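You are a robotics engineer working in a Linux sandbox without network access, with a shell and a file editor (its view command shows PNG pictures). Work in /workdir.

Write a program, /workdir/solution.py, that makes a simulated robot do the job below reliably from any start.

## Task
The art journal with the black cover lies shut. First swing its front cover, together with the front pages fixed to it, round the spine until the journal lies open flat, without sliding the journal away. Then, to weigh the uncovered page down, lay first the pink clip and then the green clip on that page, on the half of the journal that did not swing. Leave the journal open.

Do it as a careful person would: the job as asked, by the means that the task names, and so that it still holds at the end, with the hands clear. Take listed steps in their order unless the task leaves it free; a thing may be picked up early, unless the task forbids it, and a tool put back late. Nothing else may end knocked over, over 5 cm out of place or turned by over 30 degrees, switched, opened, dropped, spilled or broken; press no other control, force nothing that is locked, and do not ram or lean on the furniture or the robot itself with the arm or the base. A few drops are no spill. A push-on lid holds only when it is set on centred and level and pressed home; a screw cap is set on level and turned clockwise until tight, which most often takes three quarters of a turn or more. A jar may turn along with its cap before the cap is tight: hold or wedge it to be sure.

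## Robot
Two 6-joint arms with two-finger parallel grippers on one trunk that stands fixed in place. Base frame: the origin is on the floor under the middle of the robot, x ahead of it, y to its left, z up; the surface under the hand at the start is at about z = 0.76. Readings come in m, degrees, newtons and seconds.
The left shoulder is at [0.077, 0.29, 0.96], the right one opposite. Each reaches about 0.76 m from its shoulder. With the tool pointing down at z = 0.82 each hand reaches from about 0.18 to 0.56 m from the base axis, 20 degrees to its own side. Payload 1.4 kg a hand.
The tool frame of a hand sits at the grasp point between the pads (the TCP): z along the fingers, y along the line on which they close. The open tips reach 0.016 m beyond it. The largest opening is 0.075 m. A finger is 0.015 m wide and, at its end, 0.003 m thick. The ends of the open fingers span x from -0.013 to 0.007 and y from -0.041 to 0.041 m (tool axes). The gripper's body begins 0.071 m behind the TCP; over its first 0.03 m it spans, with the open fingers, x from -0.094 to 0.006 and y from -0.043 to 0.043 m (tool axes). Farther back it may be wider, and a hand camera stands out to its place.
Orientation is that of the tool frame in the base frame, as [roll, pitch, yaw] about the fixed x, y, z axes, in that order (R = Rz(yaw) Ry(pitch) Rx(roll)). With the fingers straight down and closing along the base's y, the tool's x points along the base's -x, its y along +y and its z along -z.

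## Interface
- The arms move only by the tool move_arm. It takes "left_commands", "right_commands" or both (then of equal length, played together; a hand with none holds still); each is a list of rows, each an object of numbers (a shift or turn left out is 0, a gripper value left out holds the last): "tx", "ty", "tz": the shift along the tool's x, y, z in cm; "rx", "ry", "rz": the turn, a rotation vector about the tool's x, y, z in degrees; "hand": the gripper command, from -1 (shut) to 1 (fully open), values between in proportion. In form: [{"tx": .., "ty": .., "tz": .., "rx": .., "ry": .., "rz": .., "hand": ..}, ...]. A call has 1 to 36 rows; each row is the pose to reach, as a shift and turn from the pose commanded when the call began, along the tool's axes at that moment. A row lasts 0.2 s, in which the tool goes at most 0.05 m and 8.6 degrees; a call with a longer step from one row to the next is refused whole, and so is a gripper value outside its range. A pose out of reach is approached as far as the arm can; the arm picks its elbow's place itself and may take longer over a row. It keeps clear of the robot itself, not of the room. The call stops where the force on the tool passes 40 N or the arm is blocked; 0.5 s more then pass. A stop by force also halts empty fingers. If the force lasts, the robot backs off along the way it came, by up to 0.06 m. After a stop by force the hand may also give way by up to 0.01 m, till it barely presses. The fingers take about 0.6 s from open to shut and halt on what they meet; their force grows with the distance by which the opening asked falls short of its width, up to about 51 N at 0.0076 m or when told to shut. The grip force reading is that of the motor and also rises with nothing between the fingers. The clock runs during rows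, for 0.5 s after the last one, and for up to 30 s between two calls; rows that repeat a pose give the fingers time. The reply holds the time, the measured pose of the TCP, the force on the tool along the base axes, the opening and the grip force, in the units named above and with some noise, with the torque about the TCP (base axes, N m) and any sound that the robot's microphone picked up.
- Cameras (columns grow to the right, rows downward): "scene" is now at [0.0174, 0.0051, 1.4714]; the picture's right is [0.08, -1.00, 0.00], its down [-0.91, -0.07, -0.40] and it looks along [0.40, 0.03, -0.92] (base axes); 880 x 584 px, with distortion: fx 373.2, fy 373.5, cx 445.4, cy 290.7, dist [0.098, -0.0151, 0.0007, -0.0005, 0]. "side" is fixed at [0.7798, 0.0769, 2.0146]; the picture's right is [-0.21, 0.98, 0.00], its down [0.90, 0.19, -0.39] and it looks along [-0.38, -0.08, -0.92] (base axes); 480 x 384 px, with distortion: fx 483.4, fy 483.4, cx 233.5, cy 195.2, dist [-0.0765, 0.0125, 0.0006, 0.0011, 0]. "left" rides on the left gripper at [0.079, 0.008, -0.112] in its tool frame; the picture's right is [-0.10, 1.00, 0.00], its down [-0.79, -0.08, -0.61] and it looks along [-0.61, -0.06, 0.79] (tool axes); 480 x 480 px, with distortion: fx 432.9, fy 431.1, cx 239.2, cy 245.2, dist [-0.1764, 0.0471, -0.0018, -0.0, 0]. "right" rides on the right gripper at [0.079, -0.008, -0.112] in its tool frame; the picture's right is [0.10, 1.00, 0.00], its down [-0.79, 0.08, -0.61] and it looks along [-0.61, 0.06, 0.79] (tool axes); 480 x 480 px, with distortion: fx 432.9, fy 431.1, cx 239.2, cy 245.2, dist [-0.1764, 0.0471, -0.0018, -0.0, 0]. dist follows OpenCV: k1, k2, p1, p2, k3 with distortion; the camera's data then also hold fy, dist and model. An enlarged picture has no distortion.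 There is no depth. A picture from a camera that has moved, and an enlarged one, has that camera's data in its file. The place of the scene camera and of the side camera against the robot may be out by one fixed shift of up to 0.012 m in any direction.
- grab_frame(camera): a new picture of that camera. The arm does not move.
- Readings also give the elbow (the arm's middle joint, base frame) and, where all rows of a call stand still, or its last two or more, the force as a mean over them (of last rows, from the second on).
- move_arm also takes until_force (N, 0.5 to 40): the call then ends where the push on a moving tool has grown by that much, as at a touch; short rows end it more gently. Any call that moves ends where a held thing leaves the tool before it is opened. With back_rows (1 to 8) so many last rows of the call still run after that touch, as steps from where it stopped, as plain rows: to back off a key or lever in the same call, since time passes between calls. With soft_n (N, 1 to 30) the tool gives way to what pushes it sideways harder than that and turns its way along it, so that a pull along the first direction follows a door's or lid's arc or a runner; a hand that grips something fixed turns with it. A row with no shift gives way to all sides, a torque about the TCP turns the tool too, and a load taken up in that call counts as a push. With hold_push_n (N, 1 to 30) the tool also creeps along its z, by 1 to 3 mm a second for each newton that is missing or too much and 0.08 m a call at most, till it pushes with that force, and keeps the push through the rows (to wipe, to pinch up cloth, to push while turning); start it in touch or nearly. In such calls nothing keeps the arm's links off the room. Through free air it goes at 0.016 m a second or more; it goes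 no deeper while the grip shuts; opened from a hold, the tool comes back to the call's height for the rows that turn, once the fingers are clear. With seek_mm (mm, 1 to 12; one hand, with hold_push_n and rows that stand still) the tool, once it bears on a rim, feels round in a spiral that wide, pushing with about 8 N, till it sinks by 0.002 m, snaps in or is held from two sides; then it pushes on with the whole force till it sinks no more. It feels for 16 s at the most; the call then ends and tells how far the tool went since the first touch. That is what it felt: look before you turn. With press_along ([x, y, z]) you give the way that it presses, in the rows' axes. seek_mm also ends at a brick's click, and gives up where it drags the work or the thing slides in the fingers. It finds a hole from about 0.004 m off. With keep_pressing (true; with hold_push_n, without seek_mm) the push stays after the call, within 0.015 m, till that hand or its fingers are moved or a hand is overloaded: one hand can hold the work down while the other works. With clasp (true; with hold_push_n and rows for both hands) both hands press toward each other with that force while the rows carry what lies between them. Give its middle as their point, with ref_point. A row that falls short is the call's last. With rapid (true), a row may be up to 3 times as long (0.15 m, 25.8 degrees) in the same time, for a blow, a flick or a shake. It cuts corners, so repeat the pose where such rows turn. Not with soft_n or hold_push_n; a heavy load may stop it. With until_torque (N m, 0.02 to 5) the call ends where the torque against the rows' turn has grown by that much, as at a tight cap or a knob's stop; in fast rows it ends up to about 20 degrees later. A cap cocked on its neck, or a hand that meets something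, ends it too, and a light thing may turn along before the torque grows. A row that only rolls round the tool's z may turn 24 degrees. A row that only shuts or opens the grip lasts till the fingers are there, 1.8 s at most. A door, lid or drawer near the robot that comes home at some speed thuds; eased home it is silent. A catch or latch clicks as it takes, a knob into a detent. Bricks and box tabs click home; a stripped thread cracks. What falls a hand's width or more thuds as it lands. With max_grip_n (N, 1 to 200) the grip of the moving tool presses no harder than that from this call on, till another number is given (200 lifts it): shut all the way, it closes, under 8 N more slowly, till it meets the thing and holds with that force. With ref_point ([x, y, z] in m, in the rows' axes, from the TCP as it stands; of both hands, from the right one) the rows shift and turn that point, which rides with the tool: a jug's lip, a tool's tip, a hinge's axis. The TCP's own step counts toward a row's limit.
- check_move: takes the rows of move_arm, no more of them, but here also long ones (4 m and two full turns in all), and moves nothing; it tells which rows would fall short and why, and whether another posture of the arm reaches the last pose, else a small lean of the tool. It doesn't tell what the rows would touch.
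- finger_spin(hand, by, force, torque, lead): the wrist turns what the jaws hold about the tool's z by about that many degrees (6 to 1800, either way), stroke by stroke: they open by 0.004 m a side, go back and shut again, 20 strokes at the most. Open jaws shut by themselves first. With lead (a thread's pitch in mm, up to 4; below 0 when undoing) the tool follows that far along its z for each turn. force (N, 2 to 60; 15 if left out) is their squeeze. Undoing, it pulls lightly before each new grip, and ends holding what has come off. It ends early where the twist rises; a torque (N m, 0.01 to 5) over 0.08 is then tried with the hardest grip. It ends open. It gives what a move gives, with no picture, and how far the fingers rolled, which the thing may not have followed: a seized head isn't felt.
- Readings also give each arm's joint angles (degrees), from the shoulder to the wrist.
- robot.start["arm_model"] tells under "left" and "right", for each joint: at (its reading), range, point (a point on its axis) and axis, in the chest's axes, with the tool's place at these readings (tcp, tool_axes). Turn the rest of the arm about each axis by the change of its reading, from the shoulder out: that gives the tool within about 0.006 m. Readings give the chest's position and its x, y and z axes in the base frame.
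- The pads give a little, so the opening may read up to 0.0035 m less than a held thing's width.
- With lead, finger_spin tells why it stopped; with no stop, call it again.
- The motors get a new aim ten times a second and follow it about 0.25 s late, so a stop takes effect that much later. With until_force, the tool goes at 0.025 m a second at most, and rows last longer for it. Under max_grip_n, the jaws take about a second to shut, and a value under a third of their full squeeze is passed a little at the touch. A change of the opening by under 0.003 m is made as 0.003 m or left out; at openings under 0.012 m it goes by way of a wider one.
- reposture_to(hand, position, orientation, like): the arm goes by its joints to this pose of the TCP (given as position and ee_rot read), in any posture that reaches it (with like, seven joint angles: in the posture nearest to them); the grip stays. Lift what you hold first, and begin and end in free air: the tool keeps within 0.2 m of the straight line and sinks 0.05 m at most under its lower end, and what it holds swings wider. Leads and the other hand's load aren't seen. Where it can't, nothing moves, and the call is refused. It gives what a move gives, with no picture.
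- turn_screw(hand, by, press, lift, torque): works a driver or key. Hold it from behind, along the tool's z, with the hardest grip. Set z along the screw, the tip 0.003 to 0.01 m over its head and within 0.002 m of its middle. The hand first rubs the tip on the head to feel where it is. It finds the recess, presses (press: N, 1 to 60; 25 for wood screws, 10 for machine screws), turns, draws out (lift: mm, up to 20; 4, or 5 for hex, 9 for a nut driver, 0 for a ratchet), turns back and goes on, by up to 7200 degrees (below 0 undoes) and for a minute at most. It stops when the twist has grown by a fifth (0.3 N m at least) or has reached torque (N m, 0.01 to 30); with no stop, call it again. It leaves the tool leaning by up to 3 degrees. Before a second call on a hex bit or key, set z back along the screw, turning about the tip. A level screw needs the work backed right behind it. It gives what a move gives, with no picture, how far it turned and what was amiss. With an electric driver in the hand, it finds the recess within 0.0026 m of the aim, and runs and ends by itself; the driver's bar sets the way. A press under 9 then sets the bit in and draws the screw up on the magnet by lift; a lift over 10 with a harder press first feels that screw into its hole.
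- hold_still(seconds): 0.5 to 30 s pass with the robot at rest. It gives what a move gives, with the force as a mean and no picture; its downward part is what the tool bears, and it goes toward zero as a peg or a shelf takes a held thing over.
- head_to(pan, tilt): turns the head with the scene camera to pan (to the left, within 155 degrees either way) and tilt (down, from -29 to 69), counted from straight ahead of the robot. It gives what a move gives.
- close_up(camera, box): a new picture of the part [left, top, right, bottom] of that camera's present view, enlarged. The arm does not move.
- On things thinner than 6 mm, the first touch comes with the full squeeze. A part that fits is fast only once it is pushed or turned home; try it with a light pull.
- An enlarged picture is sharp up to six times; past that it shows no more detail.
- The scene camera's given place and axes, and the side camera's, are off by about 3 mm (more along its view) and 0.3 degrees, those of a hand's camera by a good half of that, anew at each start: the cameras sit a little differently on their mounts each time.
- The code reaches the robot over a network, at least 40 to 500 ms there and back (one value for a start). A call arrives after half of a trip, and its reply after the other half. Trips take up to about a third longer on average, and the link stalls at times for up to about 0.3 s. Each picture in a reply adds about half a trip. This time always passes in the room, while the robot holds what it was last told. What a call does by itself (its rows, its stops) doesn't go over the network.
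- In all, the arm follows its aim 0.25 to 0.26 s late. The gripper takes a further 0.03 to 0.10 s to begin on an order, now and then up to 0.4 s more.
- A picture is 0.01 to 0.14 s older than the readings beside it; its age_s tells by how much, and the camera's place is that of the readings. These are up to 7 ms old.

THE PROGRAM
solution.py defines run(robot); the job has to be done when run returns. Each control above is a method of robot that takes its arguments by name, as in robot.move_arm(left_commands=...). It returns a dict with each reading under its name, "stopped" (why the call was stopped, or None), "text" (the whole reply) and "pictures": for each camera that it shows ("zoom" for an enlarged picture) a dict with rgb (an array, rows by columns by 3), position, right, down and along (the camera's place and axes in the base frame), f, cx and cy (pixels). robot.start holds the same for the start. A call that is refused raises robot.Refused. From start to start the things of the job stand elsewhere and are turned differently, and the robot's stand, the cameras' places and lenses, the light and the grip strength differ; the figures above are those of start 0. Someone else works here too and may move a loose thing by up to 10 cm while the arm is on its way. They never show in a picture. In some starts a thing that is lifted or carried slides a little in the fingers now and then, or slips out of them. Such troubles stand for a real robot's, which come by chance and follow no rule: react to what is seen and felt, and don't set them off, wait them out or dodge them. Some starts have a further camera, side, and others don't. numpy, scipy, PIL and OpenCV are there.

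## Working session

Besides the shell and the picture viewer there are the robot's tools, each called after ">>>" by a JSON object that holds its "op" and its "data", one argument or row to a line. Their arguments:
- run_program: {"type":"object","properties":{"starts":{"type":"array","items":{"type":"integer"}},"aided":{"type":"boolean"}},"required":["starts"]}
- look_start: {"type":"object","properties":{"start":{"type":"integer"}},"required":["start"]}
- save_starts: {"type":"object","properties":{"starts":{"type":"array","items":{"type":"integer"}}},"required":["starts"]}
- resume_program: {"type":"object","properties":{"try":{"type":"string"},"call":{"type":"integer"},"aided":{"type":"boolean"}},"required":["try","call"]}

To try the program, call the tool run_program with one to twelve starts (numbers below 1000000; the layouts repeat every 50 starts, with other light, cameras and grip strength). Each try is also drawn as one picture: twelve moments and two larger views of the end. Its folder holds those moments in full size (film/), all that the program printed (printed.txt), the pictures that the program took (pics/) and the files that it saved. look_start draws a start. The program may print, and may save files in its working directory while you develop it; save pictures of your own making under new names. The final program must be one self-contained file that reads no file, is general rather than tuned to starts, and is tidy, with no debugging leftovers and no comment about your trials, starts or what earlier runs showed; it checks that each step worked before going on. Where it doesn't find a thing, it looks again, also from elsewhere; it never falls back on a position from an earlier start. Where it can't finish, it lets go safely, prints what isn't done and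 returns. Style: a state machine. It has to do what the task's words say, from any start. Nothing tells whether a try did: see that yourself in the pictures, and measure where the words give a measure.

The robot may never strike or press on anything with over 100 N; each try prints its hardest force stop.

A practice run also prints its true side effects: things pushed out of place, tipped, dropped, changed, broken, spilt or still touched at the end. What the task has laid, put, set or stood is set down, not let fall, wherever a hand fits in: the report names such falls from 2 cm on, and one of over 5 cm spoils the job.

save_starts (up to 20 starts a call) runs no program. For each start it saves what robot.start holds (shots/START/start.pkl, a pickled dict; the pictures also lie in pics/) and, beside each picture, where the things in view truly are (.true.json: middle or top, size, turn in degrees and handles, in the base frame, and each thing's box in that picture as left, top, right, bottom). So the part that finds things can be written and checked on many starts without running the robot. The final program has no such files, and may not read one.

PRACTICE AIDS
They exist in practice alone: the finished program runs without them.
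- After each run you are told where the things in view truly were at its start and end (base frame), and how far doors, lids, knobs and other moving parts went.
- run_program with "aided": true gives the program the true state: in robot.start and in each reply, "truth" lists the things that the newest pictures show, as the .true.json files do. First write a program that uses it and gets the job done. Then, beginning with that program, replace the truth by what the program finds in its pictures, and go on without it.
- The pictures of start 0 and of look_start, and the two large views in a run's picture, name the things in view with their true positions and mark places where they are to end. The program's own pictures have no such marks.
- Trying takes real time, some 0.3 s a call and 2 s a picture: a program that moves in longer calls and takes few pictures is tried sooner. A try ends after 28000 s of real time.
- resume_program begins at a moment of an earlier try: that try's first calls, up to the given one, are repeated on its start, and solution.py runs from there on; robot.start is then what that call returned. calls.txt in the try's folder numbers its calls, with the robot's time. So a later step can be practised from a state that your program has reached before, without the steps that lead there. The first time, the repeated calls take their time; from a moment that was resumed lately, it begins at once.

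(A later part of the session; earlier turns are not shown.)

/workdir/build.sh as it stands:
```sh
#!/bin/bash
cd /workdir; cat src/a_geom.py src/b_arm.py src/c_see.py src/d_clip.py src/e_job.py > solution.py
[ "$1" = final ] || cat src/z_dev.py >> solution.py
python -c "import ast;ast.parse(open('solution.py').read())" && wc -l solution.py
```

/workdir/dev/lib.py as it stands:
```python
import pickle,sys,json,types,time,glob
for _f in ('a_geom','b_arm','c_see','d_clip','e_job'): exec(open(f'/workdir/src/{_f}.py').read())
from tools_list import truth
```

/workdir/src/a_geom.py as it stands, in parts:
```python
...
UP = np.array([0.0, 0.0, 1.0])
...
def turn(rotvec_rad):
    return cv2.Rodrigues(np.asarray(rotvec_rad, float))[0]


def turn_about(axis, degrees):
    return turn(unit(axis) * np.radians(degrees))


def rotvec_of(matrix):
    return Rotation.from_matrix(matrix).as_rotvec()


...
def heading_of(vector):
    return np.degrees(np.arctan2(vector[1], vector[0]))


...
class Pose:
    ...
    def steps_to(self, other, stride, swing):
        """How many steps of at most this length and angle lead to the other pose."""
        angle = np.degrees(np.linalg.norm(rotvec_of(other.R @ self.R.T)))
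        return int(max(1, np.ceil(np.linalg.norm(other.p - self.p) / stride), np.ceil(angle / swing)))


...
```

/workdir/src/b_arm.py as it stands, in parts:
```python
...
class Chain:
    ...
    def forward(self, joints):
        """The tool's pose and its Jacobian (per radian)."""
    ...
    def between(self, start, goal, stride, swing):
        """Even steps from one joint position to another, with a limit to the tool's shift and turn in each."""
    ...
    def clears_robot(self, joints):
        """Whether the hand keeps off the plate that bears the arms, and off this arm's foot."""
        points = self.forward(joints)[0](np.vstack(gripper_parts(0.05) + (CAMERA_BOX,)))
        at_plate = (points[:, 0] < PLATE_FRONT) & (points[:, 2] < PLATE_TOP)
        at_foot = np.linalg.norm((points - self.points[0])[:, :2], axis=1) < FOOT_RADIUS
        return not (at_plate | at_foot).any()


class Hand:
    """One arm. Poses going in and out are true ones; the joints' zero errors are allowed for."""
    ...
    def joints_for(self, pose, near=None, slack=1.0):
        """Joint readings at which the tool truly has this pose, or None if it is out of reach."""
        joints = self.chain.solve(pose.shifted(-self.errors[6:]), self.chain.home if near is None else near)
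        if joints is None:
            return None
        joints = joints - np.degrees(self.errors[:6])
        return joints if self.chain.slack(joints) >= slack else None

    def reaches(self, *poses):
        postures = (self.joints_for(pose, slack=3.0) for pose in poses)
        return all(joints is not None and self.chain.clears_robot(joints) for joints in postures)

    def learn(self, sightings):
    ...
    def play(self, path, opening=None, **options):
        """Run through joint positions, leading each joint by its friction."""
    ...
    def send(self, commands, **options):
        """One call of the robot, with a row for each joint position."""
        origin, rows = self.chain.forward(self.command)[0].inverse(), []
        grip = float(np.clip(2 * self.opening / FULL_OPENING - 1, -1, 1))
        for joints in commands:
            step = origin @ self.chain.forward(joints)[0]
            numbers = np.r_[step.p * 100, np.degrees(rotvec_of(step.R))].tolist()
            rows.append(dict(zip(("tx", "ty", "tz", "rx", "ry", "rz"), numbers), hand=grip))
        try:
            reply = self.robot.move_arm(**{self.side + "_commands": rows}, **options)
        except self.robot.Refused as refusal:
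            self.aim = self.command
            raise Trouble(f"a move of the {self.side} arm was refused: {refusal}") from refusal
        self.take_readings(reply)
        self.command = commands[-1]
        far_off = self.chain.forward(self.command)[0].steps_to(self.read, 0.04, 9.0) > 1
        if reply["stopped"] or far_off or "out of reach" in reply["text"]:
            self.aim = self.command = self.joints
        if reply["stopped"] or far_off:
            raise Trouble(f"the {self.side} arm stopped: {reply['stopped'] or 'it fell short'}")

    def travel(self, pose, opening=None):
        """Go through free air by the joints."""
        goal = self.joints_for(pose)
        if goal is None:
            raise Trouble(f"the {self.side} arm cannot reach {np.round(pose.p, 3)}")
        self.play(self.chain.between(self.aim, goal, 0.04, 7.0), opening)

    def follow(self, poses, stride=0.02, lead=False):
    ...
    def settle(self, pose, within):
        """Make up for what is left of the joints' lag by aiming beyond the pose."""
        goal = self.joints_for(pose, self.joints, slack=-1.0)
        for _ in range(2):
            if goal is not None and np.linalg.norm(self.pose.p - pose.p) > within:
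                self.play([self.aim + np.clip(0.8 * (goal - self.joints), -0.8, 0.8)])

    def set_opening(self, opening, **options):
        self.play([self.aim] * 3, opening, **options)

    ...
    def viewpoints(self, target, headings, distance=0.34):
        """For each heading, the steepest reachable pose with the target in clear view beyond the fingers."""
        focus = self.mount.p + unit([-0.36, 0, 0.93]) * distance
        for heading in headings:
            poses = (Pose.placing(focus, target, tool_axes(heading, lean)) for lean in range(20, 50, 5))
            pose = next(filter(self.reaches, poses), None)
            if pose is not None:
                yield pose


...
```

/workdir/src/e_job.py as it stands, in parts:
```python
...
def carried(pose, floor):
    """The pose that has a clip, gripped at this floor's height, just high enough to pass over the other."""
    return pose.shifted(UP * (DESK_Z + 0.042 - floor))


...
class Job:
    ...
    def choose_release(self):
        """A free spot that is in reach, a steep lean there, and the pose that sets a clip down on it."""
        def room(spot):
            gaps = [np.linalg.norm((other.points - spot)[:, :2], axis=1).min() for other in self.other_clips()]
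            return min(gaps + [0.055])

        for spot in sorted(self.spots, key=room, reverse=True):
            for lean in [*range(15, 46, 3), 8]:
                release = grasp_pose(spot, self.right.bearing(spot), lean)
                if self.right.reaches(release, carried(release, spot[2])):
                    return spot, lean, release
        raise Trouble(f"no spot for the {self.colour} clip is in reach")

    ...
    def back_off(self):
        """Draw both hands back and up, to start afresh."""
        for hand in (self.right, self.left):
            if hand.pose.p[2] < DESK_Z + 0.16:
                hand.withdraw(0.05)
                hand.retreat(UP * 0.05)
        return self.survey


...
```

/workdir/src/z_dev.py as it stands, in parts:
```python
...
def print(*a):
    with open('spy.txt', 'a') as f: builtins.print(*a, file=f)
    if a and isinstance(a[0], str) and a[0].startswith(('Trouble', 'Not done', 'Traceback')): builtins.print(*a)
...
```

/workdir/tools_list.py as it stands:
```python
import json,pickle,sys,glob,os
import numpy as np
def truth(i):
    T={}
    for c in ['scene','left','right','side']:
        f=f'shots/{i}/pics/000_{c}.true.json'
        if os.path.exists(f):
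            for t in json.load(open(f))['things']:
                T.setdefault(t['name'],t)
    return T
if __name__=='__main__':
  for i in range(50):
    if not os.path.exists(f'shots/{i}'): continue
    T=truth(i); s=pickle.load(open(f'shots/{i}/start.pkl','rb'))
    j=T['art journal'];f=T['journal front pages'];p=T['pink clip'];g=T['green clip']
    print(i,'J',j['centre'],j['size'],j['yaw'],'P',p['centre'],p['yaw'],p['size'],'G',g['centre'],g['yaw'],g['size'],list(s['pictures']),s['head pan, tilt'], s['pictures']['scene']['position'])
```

```bash
cd /workdir; cat > /tmp/q.py <<'E'
exec(open('/workdir/dev/lib.py').read())
import re
def rd(r,s): return Pose(r[s+'_position'],Rotation.from_euler('xyz',r[s+'_ee_rot'],degrees=True).as_matrix())
def devs(f):
    log=pickle.load(open(f,'rb')); cmd={s:rd(log[0][2],s) for s in('left','right')}; out=[]
    for k,(n,kw,r) in enumerate(log):
        if n!='move_arm': continue
        s='right' if 'right_commands' in kw else 'left'; w=kw[s+'_commands'][-1]
        cmd[s]=cmd[s]@Pose(np.array([w['tx'],w['ty'],w['tz']])/100,turn(np.radians([w['rx'],w['ry'],w['rz']])))
        R=rd(r,s); d=(R.p-cmd[s].p)*1000; a=np.degrees(np.linalg.norm(rotvec_of(R.R@cmd[s].R.T)))
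        txt=[l for l in r['text'].split('\n') if not re.match(r'(left|right|time|chest|head|taken|$)',l)]
        out.append((k,s,len(kw[s+'_commands']),d.round(1),round(np.linalg.norm(d),1),round(a,1),r[s+'_joint angles'][3],txt))
        if r['stopped'] or 'out of reach' in r['text']: cmd[s]=R
    return out
if __name__=='__main__':
  for o in devs('runs/029_start186/log.pkl')[:16]: print(o)
  for f in sorted(glob.glob('runs/01[7-9]*/log.pkl')+glob.glob('runs/02[679]*/log.pkl')):
    o=devs(f); print(f[5:-8],[ (s,round(np.median([x[4] for x in o if x[1]==s])),round(max([x[4] for x in o if x[1]==s])),max([x[5] for x in o if x[1]==s]).item(),[x[4] for x in o if x[1]==s][-1].item(),round(min([x[6] for x in o if x[1]==s]))) for s in('left','right')])
E
python /tmp/q.py
```

```text
(1, 'right', 8, array([2.1, 2.5, 3.3]), np.float64(4.7), np.float64(0.6), 95.8, [])
(2, 'left', 10, array([ 2.1, -1.7, -1.6]), np.float64(3.1), np.float64(0.6), 97.0, [])
(7, 'left', 15, array([1.3, 0.4, 4.2]), np.float64(4.4), np.float64(0.7), 25.7, [])
(10, 'left', 6, array([-0.8,  2.6, -7.1]), np.float64(7.6), np.float64(0.9), 50.4, [])
(13, 'left', 15, array([ 1.9, -1.2, -0.6]), np.float64(2.3), np.float64(0.3), 97.3, [])
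(14, 'right', 15, array([16.3,  6.7,  9.7]), np.float64(20.2), np.float64(4.7), 21.5, [])
(19, 'right', 6, array([ 19.2,   8.6, -14.8]), np.float64(25.7), np.float64(2.5), 47.0, [])
(24, 'right', 12, array([23.2,  8.2, -5.1]), np.float64(25.2), np.float64(5.0), 29.8, [])
(29, 'right', 15, array([ 15.9,  10.1, -34. ]), np.float64(38.9), np.float64(3.9), 104.7, [])
(32, 'right', 15, array([ 26.4,   8. , -11.4]), np.float64(29.8), np.float64(3.7), 76.2, [])
(35, 'right', 4, array([31.4, 13.2, -9.9]), np.float64(35.4), np.float64(4.6), 84.9, [])
(38, 'right', 3, array([ 21.2,  10. , -23.8]), np.float64(33.4), np.float64(2.4), 83.5, [])
(39, 'right', 4, array([23.1, 13.8, -8. ]), np.float64(28.1), np.float64(4.1), 74.6, [])
(40, 'right', 18, array([ 16.1,   7.7, -32.6]), np.float64(37.1), np.float64(3.7), 103.9, [])
(43, 'right', 18, array([23.7,  4.9, -6.2]), np.float64(25.0), np.float64(4.1), 42.3, [])
(46, 'right', 4, array([ 25.5,   8.1, -21.1]), np.float64(34.1), np.float64(2.6), 52.7, [])
017_start103 [('left', 5, 11, 1.3, 3.4, 42), ('right', 5, 21, 3.0, 5.0, 26)]
017_start104 [('left', 3, 6, 1.0, 4.1, 60), ('right', 5, 18, 3.1, 2.6, 44)]
017_start107 [('left', 3, 10, 1.4, 2.6, 62), ('right', 6, 23, 3.2, 3.7, 34)]
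017_start108 [('left', 4, 9, 1.4, 5.0, 56), ('right', 6, 19, 2.8, 3.4, 31)]
017_start110 [('left', 3, 8, 1.1, 5.2, 64), ('right', 4, 22, 3.0, 2.0, 36)]
017_start111 [('left', 4, 6, 1.2, 3.8, 59), ('right', 5, 18, 2.7, 1.6, 55)]
017_start112 [('left', 4, 8, 1.6, 6.2, 83), ('right', 5, 20, 3.2, 2.8, 29)]
017_start114 [('left', 4, 10, 1.2, 4.3, 57), ('right', 5, 20, 3.1, 3.6, 31)]
017_start115 [('left', 4, 11, 1.2, 4.7, 40), ('right', 4, 21, 3.0, 1.4, 37)]
017_start117 [('left', 4, 10, 1.3, 4.8, 31), ('right', 5, 21, 3.0, 3.6, 25)]
018_start119 [('left', 4, 8, 1.5, 5.6, 37), ('right', 5, 22, 3.2, 3.6, 28)]
018_start123 [('left', 4, 13, 1.2, 7.3, 56), ('right', 5, 23, 3.3, 4.4, 33)]
018_start124 [('left', 5, 8, 1.1, 6.6, 61), ('right', 40, 62, 6.3, 39.7, 57)]
018_start125 [('left', 4, 10, 1.1, 3.9, 62), ('right', 4, 18, 2.9, 4.0, 36)]
018_start126 [('left', 4, 10, 1.4, 2.8, 55), ('right', 6, 21, 2.9, 3.6, 33)]
018_start128 [('left', 4, 9, 1.3, 4.0, 52), ('right', 5, 19, 2.9, 2.5, 47)]
018_start151 [('left', 5, 10, 1.3, 5.5, 33), ('right', 5, 22, 2.7, 3.6, 29)]
018_start152 [('left', 5, 8, 1.1, 5.5, 42), ('right', 5, 22, 3.1, 4.6, 40)]
018_start155 [('left', 3, 8, 1.1, 4.7, 80), ('right', 5, 18, 2.9, 1.8, 41)]
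018_start156 [('left', 5, 12, 1.5, 5.9, 32), ('right', 5, 22, 3.2, 3.3, 30)]
019_start124 [('left', 4, 8, 1.1, 6.4, 61), ('right', 5, 19, 3.0, 2.4, 57)]
019_start202 [('left', 4, 11, 1.2, 1.8, 53), ('right', 5, 20, 3.3, 3.6, 24)]
019_start209 [('left', 4, 11, 1.1, 6.9, 59), ('right', 5, 21, 3.2, 4.1, 32)]
019_start216 [('left', 4, 10, 1.3, 4.5, 37), ('right', 5, 25, 3.0, 2.3, 30)]
019_start218 [('left', 4, 9, 1.0, 5.4, 63), ('right', 5, 20, 2.8, 4.9, 28)]
019_start220 [('left', 4, 9, 1.1, 4.5, 54), ('right', 4, 19, 3.2, 2.1, 47)]
019_start221 [('left', 3, 6, 0.9, 4.8, 84), ('right', 6, 84, 2.9, 4.0, 62)]
019_start222 [('left', 4, 8, 1.1, 4.3, 58), ('right', 6, 21, 3.3, 5.1, 32)]
019_start227 [('left', 3, 11, 1.5, 5.6, 55), ('right', 5, 23, 3.3, 3.3, 28)]
026_start36 [('left', 4, 5, 0.7, 4.9, 47), ('right', 6, 20, 3.0, 2.9, 30)]
026_start86 [('left', 4, 7, 0.7, 3.4, 40), ('right', 6, 19, 2.9, 2.8, 32)]
027_start136 [('left', 5, 6, 0.7, 5.0, 42), ('right', 5, 24, 4.4, 4.1, 34)]
027_start186 [('left', 5, 7, 1.2, 6.0, 26), ('right', 7, 27, 3.0, 4.1, 28)]
027_start236 [('left', 4, 5, 0.7, 2.9, 36), ('right', 6, 22, 3.5, 2.9, 32)]
027_start250 [('left', 2, 8, 1.1, 2.5, 78), ('right', 5, 19, 3.0, 3.2, 30)]
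027_start253 [('left', 4, 10, 1.3, 4.5, 26), ('right', 6, 35, 5.4, 4.4, 39)]
027_start257 [('left', 4, 11, 1.3, 3.9, 58), ('right', 5, 22, 3.1, 2.8, 29)]
027_start262 [('left', 3, 9, 1.4, 5.8, 81), ('right', 5, 20, 3.1, 2.6, 26)]
027_start274 [('left', 4, 10, 1.6, 4.7, 57), ('right', 5, 90, 3.0, 3.2, 59)]
029_start186 [('left', 4, 8, 0.9, 2.3, 26), ('right', 34, 40, 5.2, 38.2, 22)]
029_start281 [('left', 4, 10, 1.2, 5.5, 66), ('right', 5, 21, 3.3, 2.9, 26)]
029_start283 [('left', 4, 9, 1.2, 3.9, 64), ('right', 4, 20, 2.9, 2.6, 31)]
029_start286 [('left', 3, 5, 0.7, 3.4, 44), ('right', 6, 19, 2.5, 3.0, 30)]
029_start305 [('left', 3, 9, 1.3, 6.2, 80), ('right', 5, 19, 2.9, 3.3, 36)]
029_start311 [('left', 4, 8, 1.4, 5.6, 61), ('right', 5, 17, 2.6, 3.0, 51)]
```

```bash
cd /workdir; cat > /tmp/q3.py <<'E'
__name__='x'
exec(open('/tmp/q.py').read())
for run in ('027_start253','029_start281','027_start136','019_start216'):
    spy=open(f'runs/{run}/spy.txt').read(); st=[(int(a),b) for a,b in re.findall(r'\[(\d+) t\d+\] (\w+)',spy)]
    print(run)
    for k,s,n,d,nd,a,e,txt in devs(f'runs/{run}/log.pkl'):
        if nd>11 or a>1.8: print('  ',k,[b for q,b in st if q<k][-1],s,n,d,nd,a,e,txt)
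log=pickle.load(open('runs/029_start281/log.pkl','rb')); print(log[0][2]['arm_model']['right']['range'])
E
python /tmp/q3.py
```

```text
027_start253
   26 lift right 3 [ -6.1  -5.8 -14.6] 16.8 2.0 117.7 []
   27 lift right 5 [ -6.6  -5.4 -16.2] 18.3 2.6 116.7 []
   28 lift right 4 [ -4.9  -4.6 -13.6] 15.2 2.1 114.5 []
   30 lift right 4 [ -3.8  -3.9 -13.3] 14.4 1.9 110.4 []
   58 carry right 4 [ 3.5  2.5 15. ] 15.6 1.3 41.9 []
   59 carry right 2 [10.8  4.9 21.3] 24.3 3.1 42.4 []
   60 carry right 3 [20.1  8.  27.1] 34.7 5.4 42.8 []
   62 carry right 3 [14.9  7.5 21.4] 27.1 4.6 44.9 []
   77 carry right 5 [ 4.3  1.7 15.6] 16.2 1.4 42.0 []
   78 carry right 2 [ 7.3  3.9 20.8] 22.4 2.3 42.6 []
   79 carry right 2 [12.1  7.8 26. ] 29.8 3.9 43.0 []
   81 carry right 3 [10.2 11.  24.6] 28.9 3.8 42.5 []
029_start281
   32 lift right 3 [ -6.5  -4.1 -14.1] 16.1 2.2 123.7 []
   33 lift right 5 [ -7.8  -8.  -17.9] 21.1 3.3 122.6 []
   34 lift right 5 [ -7.   -7.2 -17.5] 20.2 2.8 120.5 []
   37 lift right 4 [ -5.   -6.2 -15.4] 17.3 2.3 116.6 []
   38 lift right 4 [ -3.2  -3.5 -11.6] 12.5 2.1 110.2 []
   67 carry right 4 [ 2.2 -0.2 11.4] 11.7 1.1 45.6 []
   69 carry right 3 [ 2.4 -0.4 12.1] 12.4 1.2 45.6 []
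027_start136
   27 carry right 5 [ -2.7  -4.3 -11.5] 12.6 1.3 78.0 []
   45 lift right 3 [ -4.1  -3.3 -13. ] 14.0 1.1 62.8 []
   46 lift right 5 [ -2.3  -6.  -16.8] 18.0 2.7 65.4 []
   47 lift right 6 [ -0.2  -5.8 -17.9] 18.8 2.8 68.3 []
   49 lift right 5 [  1.6  -6.3 -13.9] 15.4 2.5 73.7 []
   56 slide_along right 5 [15.5 -7.3 12.7] 21.3 3.4 95.5 []
   57 slide_along right 3 [15.2 -4.6 18.1] 24.1 4.4 95.7 []
   63 lay_open right 2 [-4.  -5.9 -8.5] 11.1 2.3 129.4 []
019_start216
   38 lift right 3 [ -5.3  -7.2 -16.2] 18.5 2.6 118.7 []
   39 lift right 5 [ -7.3  -7.2 -16.9] 19.7 3.0 118.2 []
   40 lift right 4 [ -5.1  -5.  -16.1] 17.6 2.7 115.1 []
   42 lift right 5 [ -3.9  -3.2 -14.7] 15.6 2.2 110.6 []
   43 lift right 4 [ -3.1  -3.2 -15.4] 16.1 2.3 105.8 []
   70 carry right 5 [ 6.   2.  22.6] 23.4 2.3 42.1 []
   72 carry right 3 [ 5.9  1.2 24.2] 24.9 2.2 41.9 []
   87 carry right 4 [ 2.5  0.9 15.8] 16.0 1.1 35.3 []
[[-148.0, 173.0], [-88.0, 118.0], [0.0, 0.0], [2.0, 175.0], [-88.0, 88.0], [2.0, 178.0], [-118.0, 118.0]]
```

```bash
cd /workdir; cat dev/t2.py; python - <<'E'
p='src/b_arm.py'
s=open(p).read()
def rep(old,new):
    global s
    assert s.count(old)==1,old; s=s.replace(old,new)
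rep('''    def reaches(self, *poses):
        postures = (self.joints_for(pose, slack=3.0) for pose in poses)
        return all(joints is not None and self.chain.clears_robot(joints) for joints in postures)
''','''    def reaches(self, *poses, bend=0.0):
        """Whether the hand can take all of these poses, with the elbow bent by at least so much."""
        postures = (self.joints_for(pose, slack=3.0) for pose in poses)
        return all(joints is not None and joints[2] > bend and self.chain.clears_robot(joints) for joints in postures)
''')
rep('''        far_off = self.chain.forward(self.command)[0].steps_to(self.read, 0.04, 9.0) > 1
''','''        far_off = self.strays(0.04, 9.0)
''')
rep('''    def travel(self, pose, opening=None):
        """Go through free air by the joints."""
''','''    def strays(self, distance, angle):
        return self.chain.forward(self.command)[0].steps_to(self.read, distance, angle) > 1

    def travel(self, pose, opening=None):
        """Go through free air by the joints; if the arm ends up astray, go on from where it is."""
''')
rep('''        self.play(self.chain.between(self.aim, goal, 0.04, 7.0), opening)
''','''        for _ in range(2):
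            self.play(self.chain.between(self.aim, goal, 0.04, 7.0), opening)
            if not self.strays(0.015, 2.4):
                break
            self.aim = self.command = self.joints
''')
rep('''        """For each heading, the steepest reachable pose with the target in clear view beyond the fingers."""
''','''        """For each heading, the steepest pose at an easy reach with the target in clear view beyond the fingers."""
''')
rep('''            pose = next(filter(self.reaches, poses), None)
            if pose is not None:
                yield pose
''','''            pose = next((pose for pose in poses if self.reaches(pose, bend=46)), None)
            if pose is not None:
                yield pose
''')
open(p,'w').write(s)
p='src/e_job.py'
s=open(p).read()
rep('''                if self.right.reaches(release, carried(release, spot[2])):
''','''                if self.right.reaches(release, carried(release, spot[2]), bend=30):
''')
rep('''        """Draw both hands back and up, to start afresh."""
''','''        """Draw both hands back and up, to start afresh."""
        self.calibrated = False
''')
open(p,'w').write(s)
E
cat > /tmp/q.py <<'E'
exec(open('/workdir/dev/lib.py').read())
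for n in range(40):
    st=pickle.load(open(f'shots/{n}/start.pkl','rb'))
    class R: start=st
    T={t['name']:t for f in glob.glob(f'shots/{n}/pics/*.true.json') for t in (lambda d: d if isinstance(d,list) else d.get('things',d))(json.load(open(f)))}
    J=Pose(T['journal front pages']['pivot'],turn_about(UP,T['art journal']['yaw']))
    out=[]
    for side,inward in(('left',-1),('right',1)):
        h=Hand(R,side)
        out.append([(round(heading_of(-p.R[:,0])),round(np.degrees(np.arccos(-p.R[2,2]))),round(h.joints_for(p)[2])) for p in h.viewpoints(J([0.07,0,0]),inward*np.array([45,5,75,-25]))])
    print(n,J.p[:2],*out)
E
python /tmp/q.py
```

```text
exec(open('dev/lib.py').read())
for i in range(40):
    s=pickle.load(open(f'shots/{i}/start.pkl','rb')); T=truth(i); J=Pose(T['journal front pages']['pivot'],turn_about(UP,T['art journal']['yaw']))
    j=Job(types.SimpleNamespace(start=s)); j.journal=J
    j.clips={n:Clip(Pose(np.r_[T[n+' clip']['centre'][:2],DESK_Z],turn_about(UP,T[n+' clip']['yaw']))) for n in CLIP_TINTS}
    t0=time.time(); o=f'{i} '
    try:
        for _ in range(3):
            r=j.plan_opening()
            if r==j.hook: w=j.way; o+=f'way {w.alone:d} {w.end} {w.skew} {w.slant} room {min(w.room(J,c) for c in j.clips.values())*1000:.0f}'; break
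            j.plan_move(); o+=f'aside {j.colour} {(J.inverse()(j.spot)[:2]*1000).round()} of {len(j.spots)} lean {j.lean}; '
            j.clips[j.colour]=Clip(Pose(j.spot,turn_about(UP,j.right.bearing(j.spot))))
    except Trouble as t: o+=str(t)
    o+=' t%.1f'%(time.time()-t0)
    j.is_open=True
    for n in CLIP_TINTS:
        j.next_clip()
        try:
            j.plan_move(); _,g,op=j.choose_grasp(j.clips[n],j.lean)
            room=clearance([g],op,np.vstack([journal_points(J,True)]+[c.points for c in j.other_clips()]))
            r2=clearance([j.release],0.045,np.vstack([c.points for c in j.other_clips()]))
            o+=f' | {n} lean {j.lean} room {room*1000:.0f},{r2*1000:.0f} {(J.inverse()(j.spot)[:2]*1000).round()}'
            j.clips[n]=Clip(Pose(j.spot,turn_about(UP,j.right.bearing(j.spot)))); j.laid+=1; j.leans_tried=[]
        except Trouble as t: o+=str(t)
    print(o)
0 [0.556 0.084] [(-45, 20, 84), (-5, 20, 76), (-75, 20, 67), (25, 25, 54)] [(45, 20, 71), (5, 20, 56), (75, 20, 54)]
1 [0.65  0.057] [(-45, 25, 64), (-5, 25, 54), (-75, 35, 55)] [(45, 25, 61), (5, 25, 48), (75, 35, 55)]
2 [0.615 0.021] [(-45, 20, 49), (-5, 25, 55), (-75, 30, 58)] [(45, 20, 64), (5, 20, 56), (75, 25, 51), (-25, 35, 50)]
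3 [0.615 0.021] [(-45, 20, 49), (-5, 25, 55), (-75, 30, 58)] [(45, 20, 64), (5, 20, 56), (75, 25, 51), (-25, 35, 50)]
4 [0.544 0.021] [(-45, 20, 77), (-5, 20, 62), (-75, 20, 63), (25, 45, 48)] [(45, 20, 87), (5, 20, 79), (75, 20, 72), (-25, 20, 48)]
5 [0.544 0.092] [(-45, 20, 89), (-5, 20, 82), (-75, 20, 73), (25, 20, 53)] [(45, 20, 74), (5, 20, 57), (75, 20, 59)]
6 [0.65  0.057] [(-45, 25, 64), (-5, 25, 54), (-75, 35, 55)] [(45, 25, 61), (5, 25, 48), (75, 35, 55)]
7 [0.615 0.092] [(-45, 20, 65), (-5, 20, 60), (-75, 25, 52), (25, 30, 46)] [(45, 25, 67), (5, 25, 49), (75, 30, 55)]
8 [0.58  0.057] [(-45, 20, 72), (-5, 20, 62), (-75, 20, 51), (25, 35, 51)] [(45, 20, 69), (5, 20, 57), (75, 20, 48), (-25, 40, 48)]
9 [0.58  0.057] [(-45, 20, 73), (-5, 20, 63), (-75, 20, 52), (25, 35, 51)] [(45, 20, 70), (5, 20, 57), (75, 20, 49), (-25, 40, 48)]
10 [0.583 0.087] [(-45, 20, 76), (-5, 20, 69), (-75, 20, 54), (25, 30, 55)] [(45, 20, 61), (5, 25, 62), (75, 25, 57)]
11 [0.544 0.021] [(-45, 20, 77), (-5, 20, 62), (-75, 20, 62), (25, 45, 48)] [(45, 20, 87), (5, 20, 79), (75, 20, 71), (-25, 20, 48)]
12 [0.544 0.092] [(-45, 20, 89), (-5, 20, 82), (-75, 20, 73), (25, 20, 54)] [(45, 20, 74), (5, 20, 57), (75, 20, 59)]
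13 [0.544 0.021] [(-45, 20, 77), (-5, 20, 62), (-75, 20, 62), (25, 45, 48)] [(45, 20, 87), (5, 20, 78), (75, 20, 71), (-25, 20, 46)]
14 [0.58  0.057] [(-45, 20, 73), (-5, 20, 62), (-75, 20, 52), (25, 35, 50)] [(45, 20, 70), (5, 20, 58), (75, 20, 48), (-25, 40, 49)]
15 [0.615 0.021] [(-45, 20, 49), (-5, 25, 55), (-75, 30, 58)] [(45, 20, 63), (5, 20, 56), (75, 25, 50), (-25, 35, 51)]
16 [0.607 0.047] [(-45, 20, 60), (-5, 20, 47), (-75, 25, 50), (25, 45, 50)] [(45, 20, 61), (5, 20, 50), (75, 25, 51), (-25, 40, 48)]
17 [0.615 0.021] [(-45, 20, 50), (-5, 25, 56), (-75, 30, 58)] [(45, 20, 63), (5, 20, 56), (75, 25, 50), (-25, 35, 51)]
18 [0.58  0.057] [(-45, 20, 72), (-5, 20, 62), (-75, 20, 52), (25, 35, 51)] [(45, 20, 70), (5, 20, 57), (75, 20, 49), (-25, 40, 48)]
19 [0.582 0.009] [(-45, 20, 60), (-5, 25, 61), (-75, 25, 56)] [(45, 20, 78), (5, 20, 72), (75, 20, 56), (-25, 25, 49)]
20 [ 0.58  -0.014] [(-45, 20, 55), (-5, 25, 53), (-75, 25, 54)] [(45, 20, 81), (5, 20, 77), (75, 20, 60), (-25, 20, 48)]
21 [0.509 0.057] [(-45, 20, 93), (-5, 20, 82), (-75, 20, 80), (25, 20, 51)] [(45, 20, 90), (5, 20, 77), (75, 20, 79), (-25, 25, 50)]
22 [0.58  0.057] [(-45, 20, 72), (-5, 20, 62), (-75, 20, 52), (25, 35, 51)] [(45, 20, 69), (5, 20, 57), (75, 20, 48), (-25, 40, 49)]
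23 [0.615 0.092] [(-45, 20, 65), (-5, 20, 60), (-75, 25, 52), (25, 30, 47)] [(45, 25, 67), (5, 25, 49), (75, 30, 55)]
24 [0.544 0.021] [(-45, 20, 77), (-5, 20, 62), (-75, 20, 62), (25, 45, 47)] [(45, 20, 87), (5, 20, 79), (75, 20, 71), (-25, 20, 48)]
25 [0.58  0.057] [(-45, 20, 73), (-5, 20, 63), (-75, 20, 52), (25, 35, 51)] [(45, 20, 69), (5, 20, 57), (75, 20, 48), (-25, 40, 49)]
26 [0.615 0.092] [(-45, 20, 65), (-5, 20, 60), (-75, 25, 52), (25, 30, 47)] [(45, 25, 68), (5, 25, 49), (75, 30, 56)]
27 [0.58  0.057] [(-45, 20, 73), (-5, 20, 63), (-75, 20, 52), (25, 35, 51)] [(45, 20, 70), (5, 20, 58), (75, 20, 49), (-25, 40, 49)]
28 [ 0.58  -0.014] [(-45, 20, 55), (-5, 25, 54), (-75, 25, 54)] [(45, 20, 80), (5, 20, 76), (75, 20, 59), (-25, 20, 46)]
29 [0.615 0.092] [(-45, 20, 65), (-5, 20, 60), (-75, 25, 52), (25, 30, 46)] [(45, 25, 68), (5, 25, 50), (75, 30, 55)]
30 [0.58  0.057] [(-45, 20, 73), (-5, 20, 63), (-75, 20, 52), (25, 35, 51)] [(45, 20, 70), (5, 20, 58), (75, 20, 50), (-25, 40, 48)]
31 [0.58  0.057] [(-45, 20, 72), (-5, 20, 62), (-75, 20, 52), (25, 35, 51)] [(45, 20, 70), (5, 20, 58), (75, 20, 49), (-25, 40, 49)]
32 [0.58  0.057] [(-45, 20, 73), (-5, 20, 63), (-75, 20, 52), (25, 35, 51)] [(45, 20, 70), (5, 20, 58), (75, 20, 49), (-25, 40, 48)]
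33 [0.58  0.057] [(-45, 20, 72), (-5, 20, 62), (-75, 20, 51), (25, 35, 51)] [(45, 20, 69), (5, 20, 57), (75, 20, 48), (-25, 40, 49)]
34 [0.544 0.092] [(-45, 20, 89), (-5, 20, 82), (-75, 20, 73), (25, 20, 53)] [(45, 20, 74), (5, 20, 58), (75, 20, 59)]
35 [0.617 0.057] [(-45, 20, 57), (-5, 20, 46), (-75, 30, 60), (25, 45, 53)] [(45, 20, 54), (5, 25, 62), (75, 30, 58)]
36 [0.559 0.051] [(-45, 25, 60), (-5, 25, 49), (-75, 35, 51)] [(45, 25, 60), (5, 25, 49), (75, 35, 51)]
37 [0.544 0.092] [(-45, 20, 89), (-5, 20, 82), (-75, 20, 73), (25, 20, 54)] [(45, 20, 74), (5, 20, 57), (75, 20, 59)]
38 [0.509 0.057] [(-45, 20, 92), (-5, 20, 82), (-75, 20, 80), (25, 20, 50)] [(45, 20, 90), (5, 20, 77), (75, 20, 78), (-25, 25, 50)]
39 [0.617 0.042] [(-45, 20, 56), (-5, 25, 64), (-75, 30, 61), (25, 45, 47)] [(45, 20, 59), (5, 20, 46), (75, 25, 48), (-25, 45, 52)]
```

```bash
cd /workdir; python dev/t2.py 2>&1 | cut -c1-210; ./build.sh
```

```text
0 way 0 1 0 25 room 8 t0.0 | pink lean 18 room 97,80 [83. 40.] | green lean 15 room 66,28 [ 83. -40.]
1 way 0 1 0 25 room 45 t0.0 | pink lean 36 room 21,87 [83. 40.] | green lean 30 room 113,29 [ 82. -40.]
2 aside green [227.  60.] of 10 lean 15; way 0 1 0 25 room 35 t1.1 | pink lean 24 room 8,43 [83. 40.] | green lean 18 room 45,29 [ 82. -40.]
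3 way 0 1 0 25 room 50 t0.0 | pink lean 24 room 36,62 [83. 40.] | green lean 18 room 79,29 [ 82. -40.]
4 way 0 1 0 25 room 42 t0.0 | pink lean 15 room 76,64 [83. 40.] | green lean 15 room 9,28 [ 82. -40.]
5 way 0 1 0 25 room 43 t0.0 | pink lean 18 room 6,104 [83. 40.] | green lean 15 room 106,28 [ 82. -40.]
6 way 0 1 0 25 room 25 t0.0 | pink lean 36 room 83,61 [83. 40.] | green lean 30 room 82,29 [ 82. -40.]
7 way 0 1 0 25 room 6 t0.0 | pink lean 30 room 61,48 [83. 40.] | green lean 27 room 80,29 [ 82. -40.]
8 way 0 1 0 25 room 43 t0.1 | pink lean 21 room 63,104 [83. 40.] | green lean 18 room 94,29 [ 82. -40.]
9 aside green [228.  60.] of 10 lean 15; way 0 1 0 25 room 14 t1.1 | pink lean 21 room 48,50 [83. 40.] | green lean 18 room 46,29 [ 82. -40.]
10 way 0 1 -15 25 room 5 t0.1 | pink lean 24 room 72,50 [83. 40.] | green lean 21 room 31,29 [ 83. -40.]
11 way 0 1 0 25 room 11 t0.0 | pink lean 15 room 33,67 [83. 40.] | green lean 15 room 87,28 [ 82. -40.]
12 way 0 1 0 25 room 40 t0.1 | pink lean 18 room 10,103 [83. 40.] | green lean 15 room 92,28 [ 82. -40.]
13 way 0 1 -15 25 room 7 t0.1 | pink lean 15 room 46,74 [83. 40.] | green lean 15 room 40,28 [ 82. -40.]
14 way 0 1 0 25 room 6 t0.0 | pink lean 21 room 40,57 [83. 40.] | green lean 18 room 48,29 [ 82. -40.]
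15 way 0 1 0 25 room 26 t0.0 | pink lean 24 room 53,73 [83. 40.] | green lean 18 room 97,29 [ 82. -40.]
16 aside green [228.  60.] of 10 lean 15; way 0 1 0 25 room 43 t1.2 | pink lean 16 room 101,46 [83. 40.] | green lean 21 room 48,29 [ 83. -40.]
17 way 0 1 0 25 room 17 t0.0 | pink lean 24 room 32,45 [83. 40.] | green lean 18 room 85,29 [ 82. -40.]
18 aside pink [228.  60.] of 10 lean 15; way 0 1 0 25 room 42 t1.3 | pink lean 21 room 48,102 [83. 40.] | green lean 18 room 113,29 [ 82. -40.]
19 way 0 1 -15 25 room 9 t0.1 | pink lean 18 room 45,74 [83. 40.] | green lean 15 room 58,28 [ 83. -40.]
20 aside green [228.  60.] of 10 lean 15; way 0 1 0 25 room 42 t1.1 | pink lean 15 room 85,66 [82. 40.] | green lean 15 room 43,28 [ 82. -40.]
21 aside green [228.  60.] of 10 lean 15; way 0 1 0 25 room 23 t1.4 | pink lean 15 room 43,63 [83. 40.] | green lean 15 room 46,28 [ 82. -40.]
22 aside green [268.  60.] of 10 lean 15; aside pink [268. -60.] of 10 lean 15; way 0 1 0 25 room 23 t3.1 | pink lean 21 room 49,60 [83. 40.] | green lean 18 room 74,29 [ 82. -40.]
23 way 0 1 0 25 room 40 t0.0 | pink lean 30 room 92,48 [83. 40.] | green lean 27 room 10,29 [ 82. -40.]
24 aside green [227.  60.] of 10 lean 15; way 0 1 0 25 room 43 t1.3 | pink lean 15 room 51,64 [83. 40.] | green lean 15 room 44,28 [ 82. -40.]
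25 way 0 1 0 25 room 7 t0.0 | pink lean 21 room 50,54 [83. 40.] | green lean 18 room 41,29 [ 82. -40.]
26 way 0 1 0 25 room 53 t0.0 | pink lean 30 room 57,100 [83. 40.] | green lean 27 room 111,29 [ 82. -40.]
27 aside pink [268.  60.] of 10 lean 15; way 0 1 0 25 room 44 t1.1 | pink lean 21 room 25,55 [83. 40.] | green lean 18 room 13,29 [ 82. -40.]
28 way 0 1 0 25 room 16 t0.0 | pink lean 15 room 67,77 [82. 40.] | green lean 15 room 31,28 [ 82. -40.]
29 aside green [227.  60.] of 10 lean 15; way 0 1 0 25 room 32 t1.2 | pink lean 30 room 51,36 [83. 40.] | green lean 27 room 52,29 [ 82. -40.]
30 aside pink [228.  60.] of 10 lean 15; way 0 1 0 25 room 42 t1.5 | pink lean 21 room 48,108 [83. 40.] | green lean 18 room 102,29 [ 82. -40.]
31 way 0 1 0 25 room 35 t0.0 | pink lean 21 room 67,50 [83. 40.] | green lean 18 room 90,29 [ 82. -40.]
32 way 0 1 0 25 room 5 t0.0 | pink lean 21 room 78,66 [83. 40.] | green lean 18 room 49,29 [ 82. -40.]
33 way 0 1 0 25 room 9 t0.0 | pink lean 21 room 94,62 [83. 40.] | green lean 18 room 46,29 [ 82. -40.]
34 way 0 1 0 25 room 32 t0.0 | pink lean 2 room 77,63 [83. 40.] | green lean 15 room 63,28 [ 82. -40.]
35 aside green [228.  60.] of 10 lean 15; way 0 1 0 25 room 43 t1.6 | pink lean 27 room 70,39 [83. 40.] | green lean 24 room 48,29 [ 83. -40.]
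36 aside green [ 126. -203.] of 11 lean 15; way 1 1 -87 31 room 17 t1.7 | pink lean 24 room 99,41 [ 98. -58.] | green lean 24 room 51,15 [ 34. -46.]
37 way 0 1 0 25 room 43 t0.0 | pink lean 18 room 22,94 [83. 40.] | green lean 15 room 99,28 [ 82. -40.]
38 way 0 1 0 25 room 16 t0.0 | pink lean 15 room 103,82 [83. 40.] | green lean 15 room 70,28 [ 82. -40.]
39 way 0 1 0 25 room 6 t0.0 | pink lean 27 room 46,41 [83. 40.] | green lean 21 room 30,29 [ 82. -40.]
1350 solution.py
```

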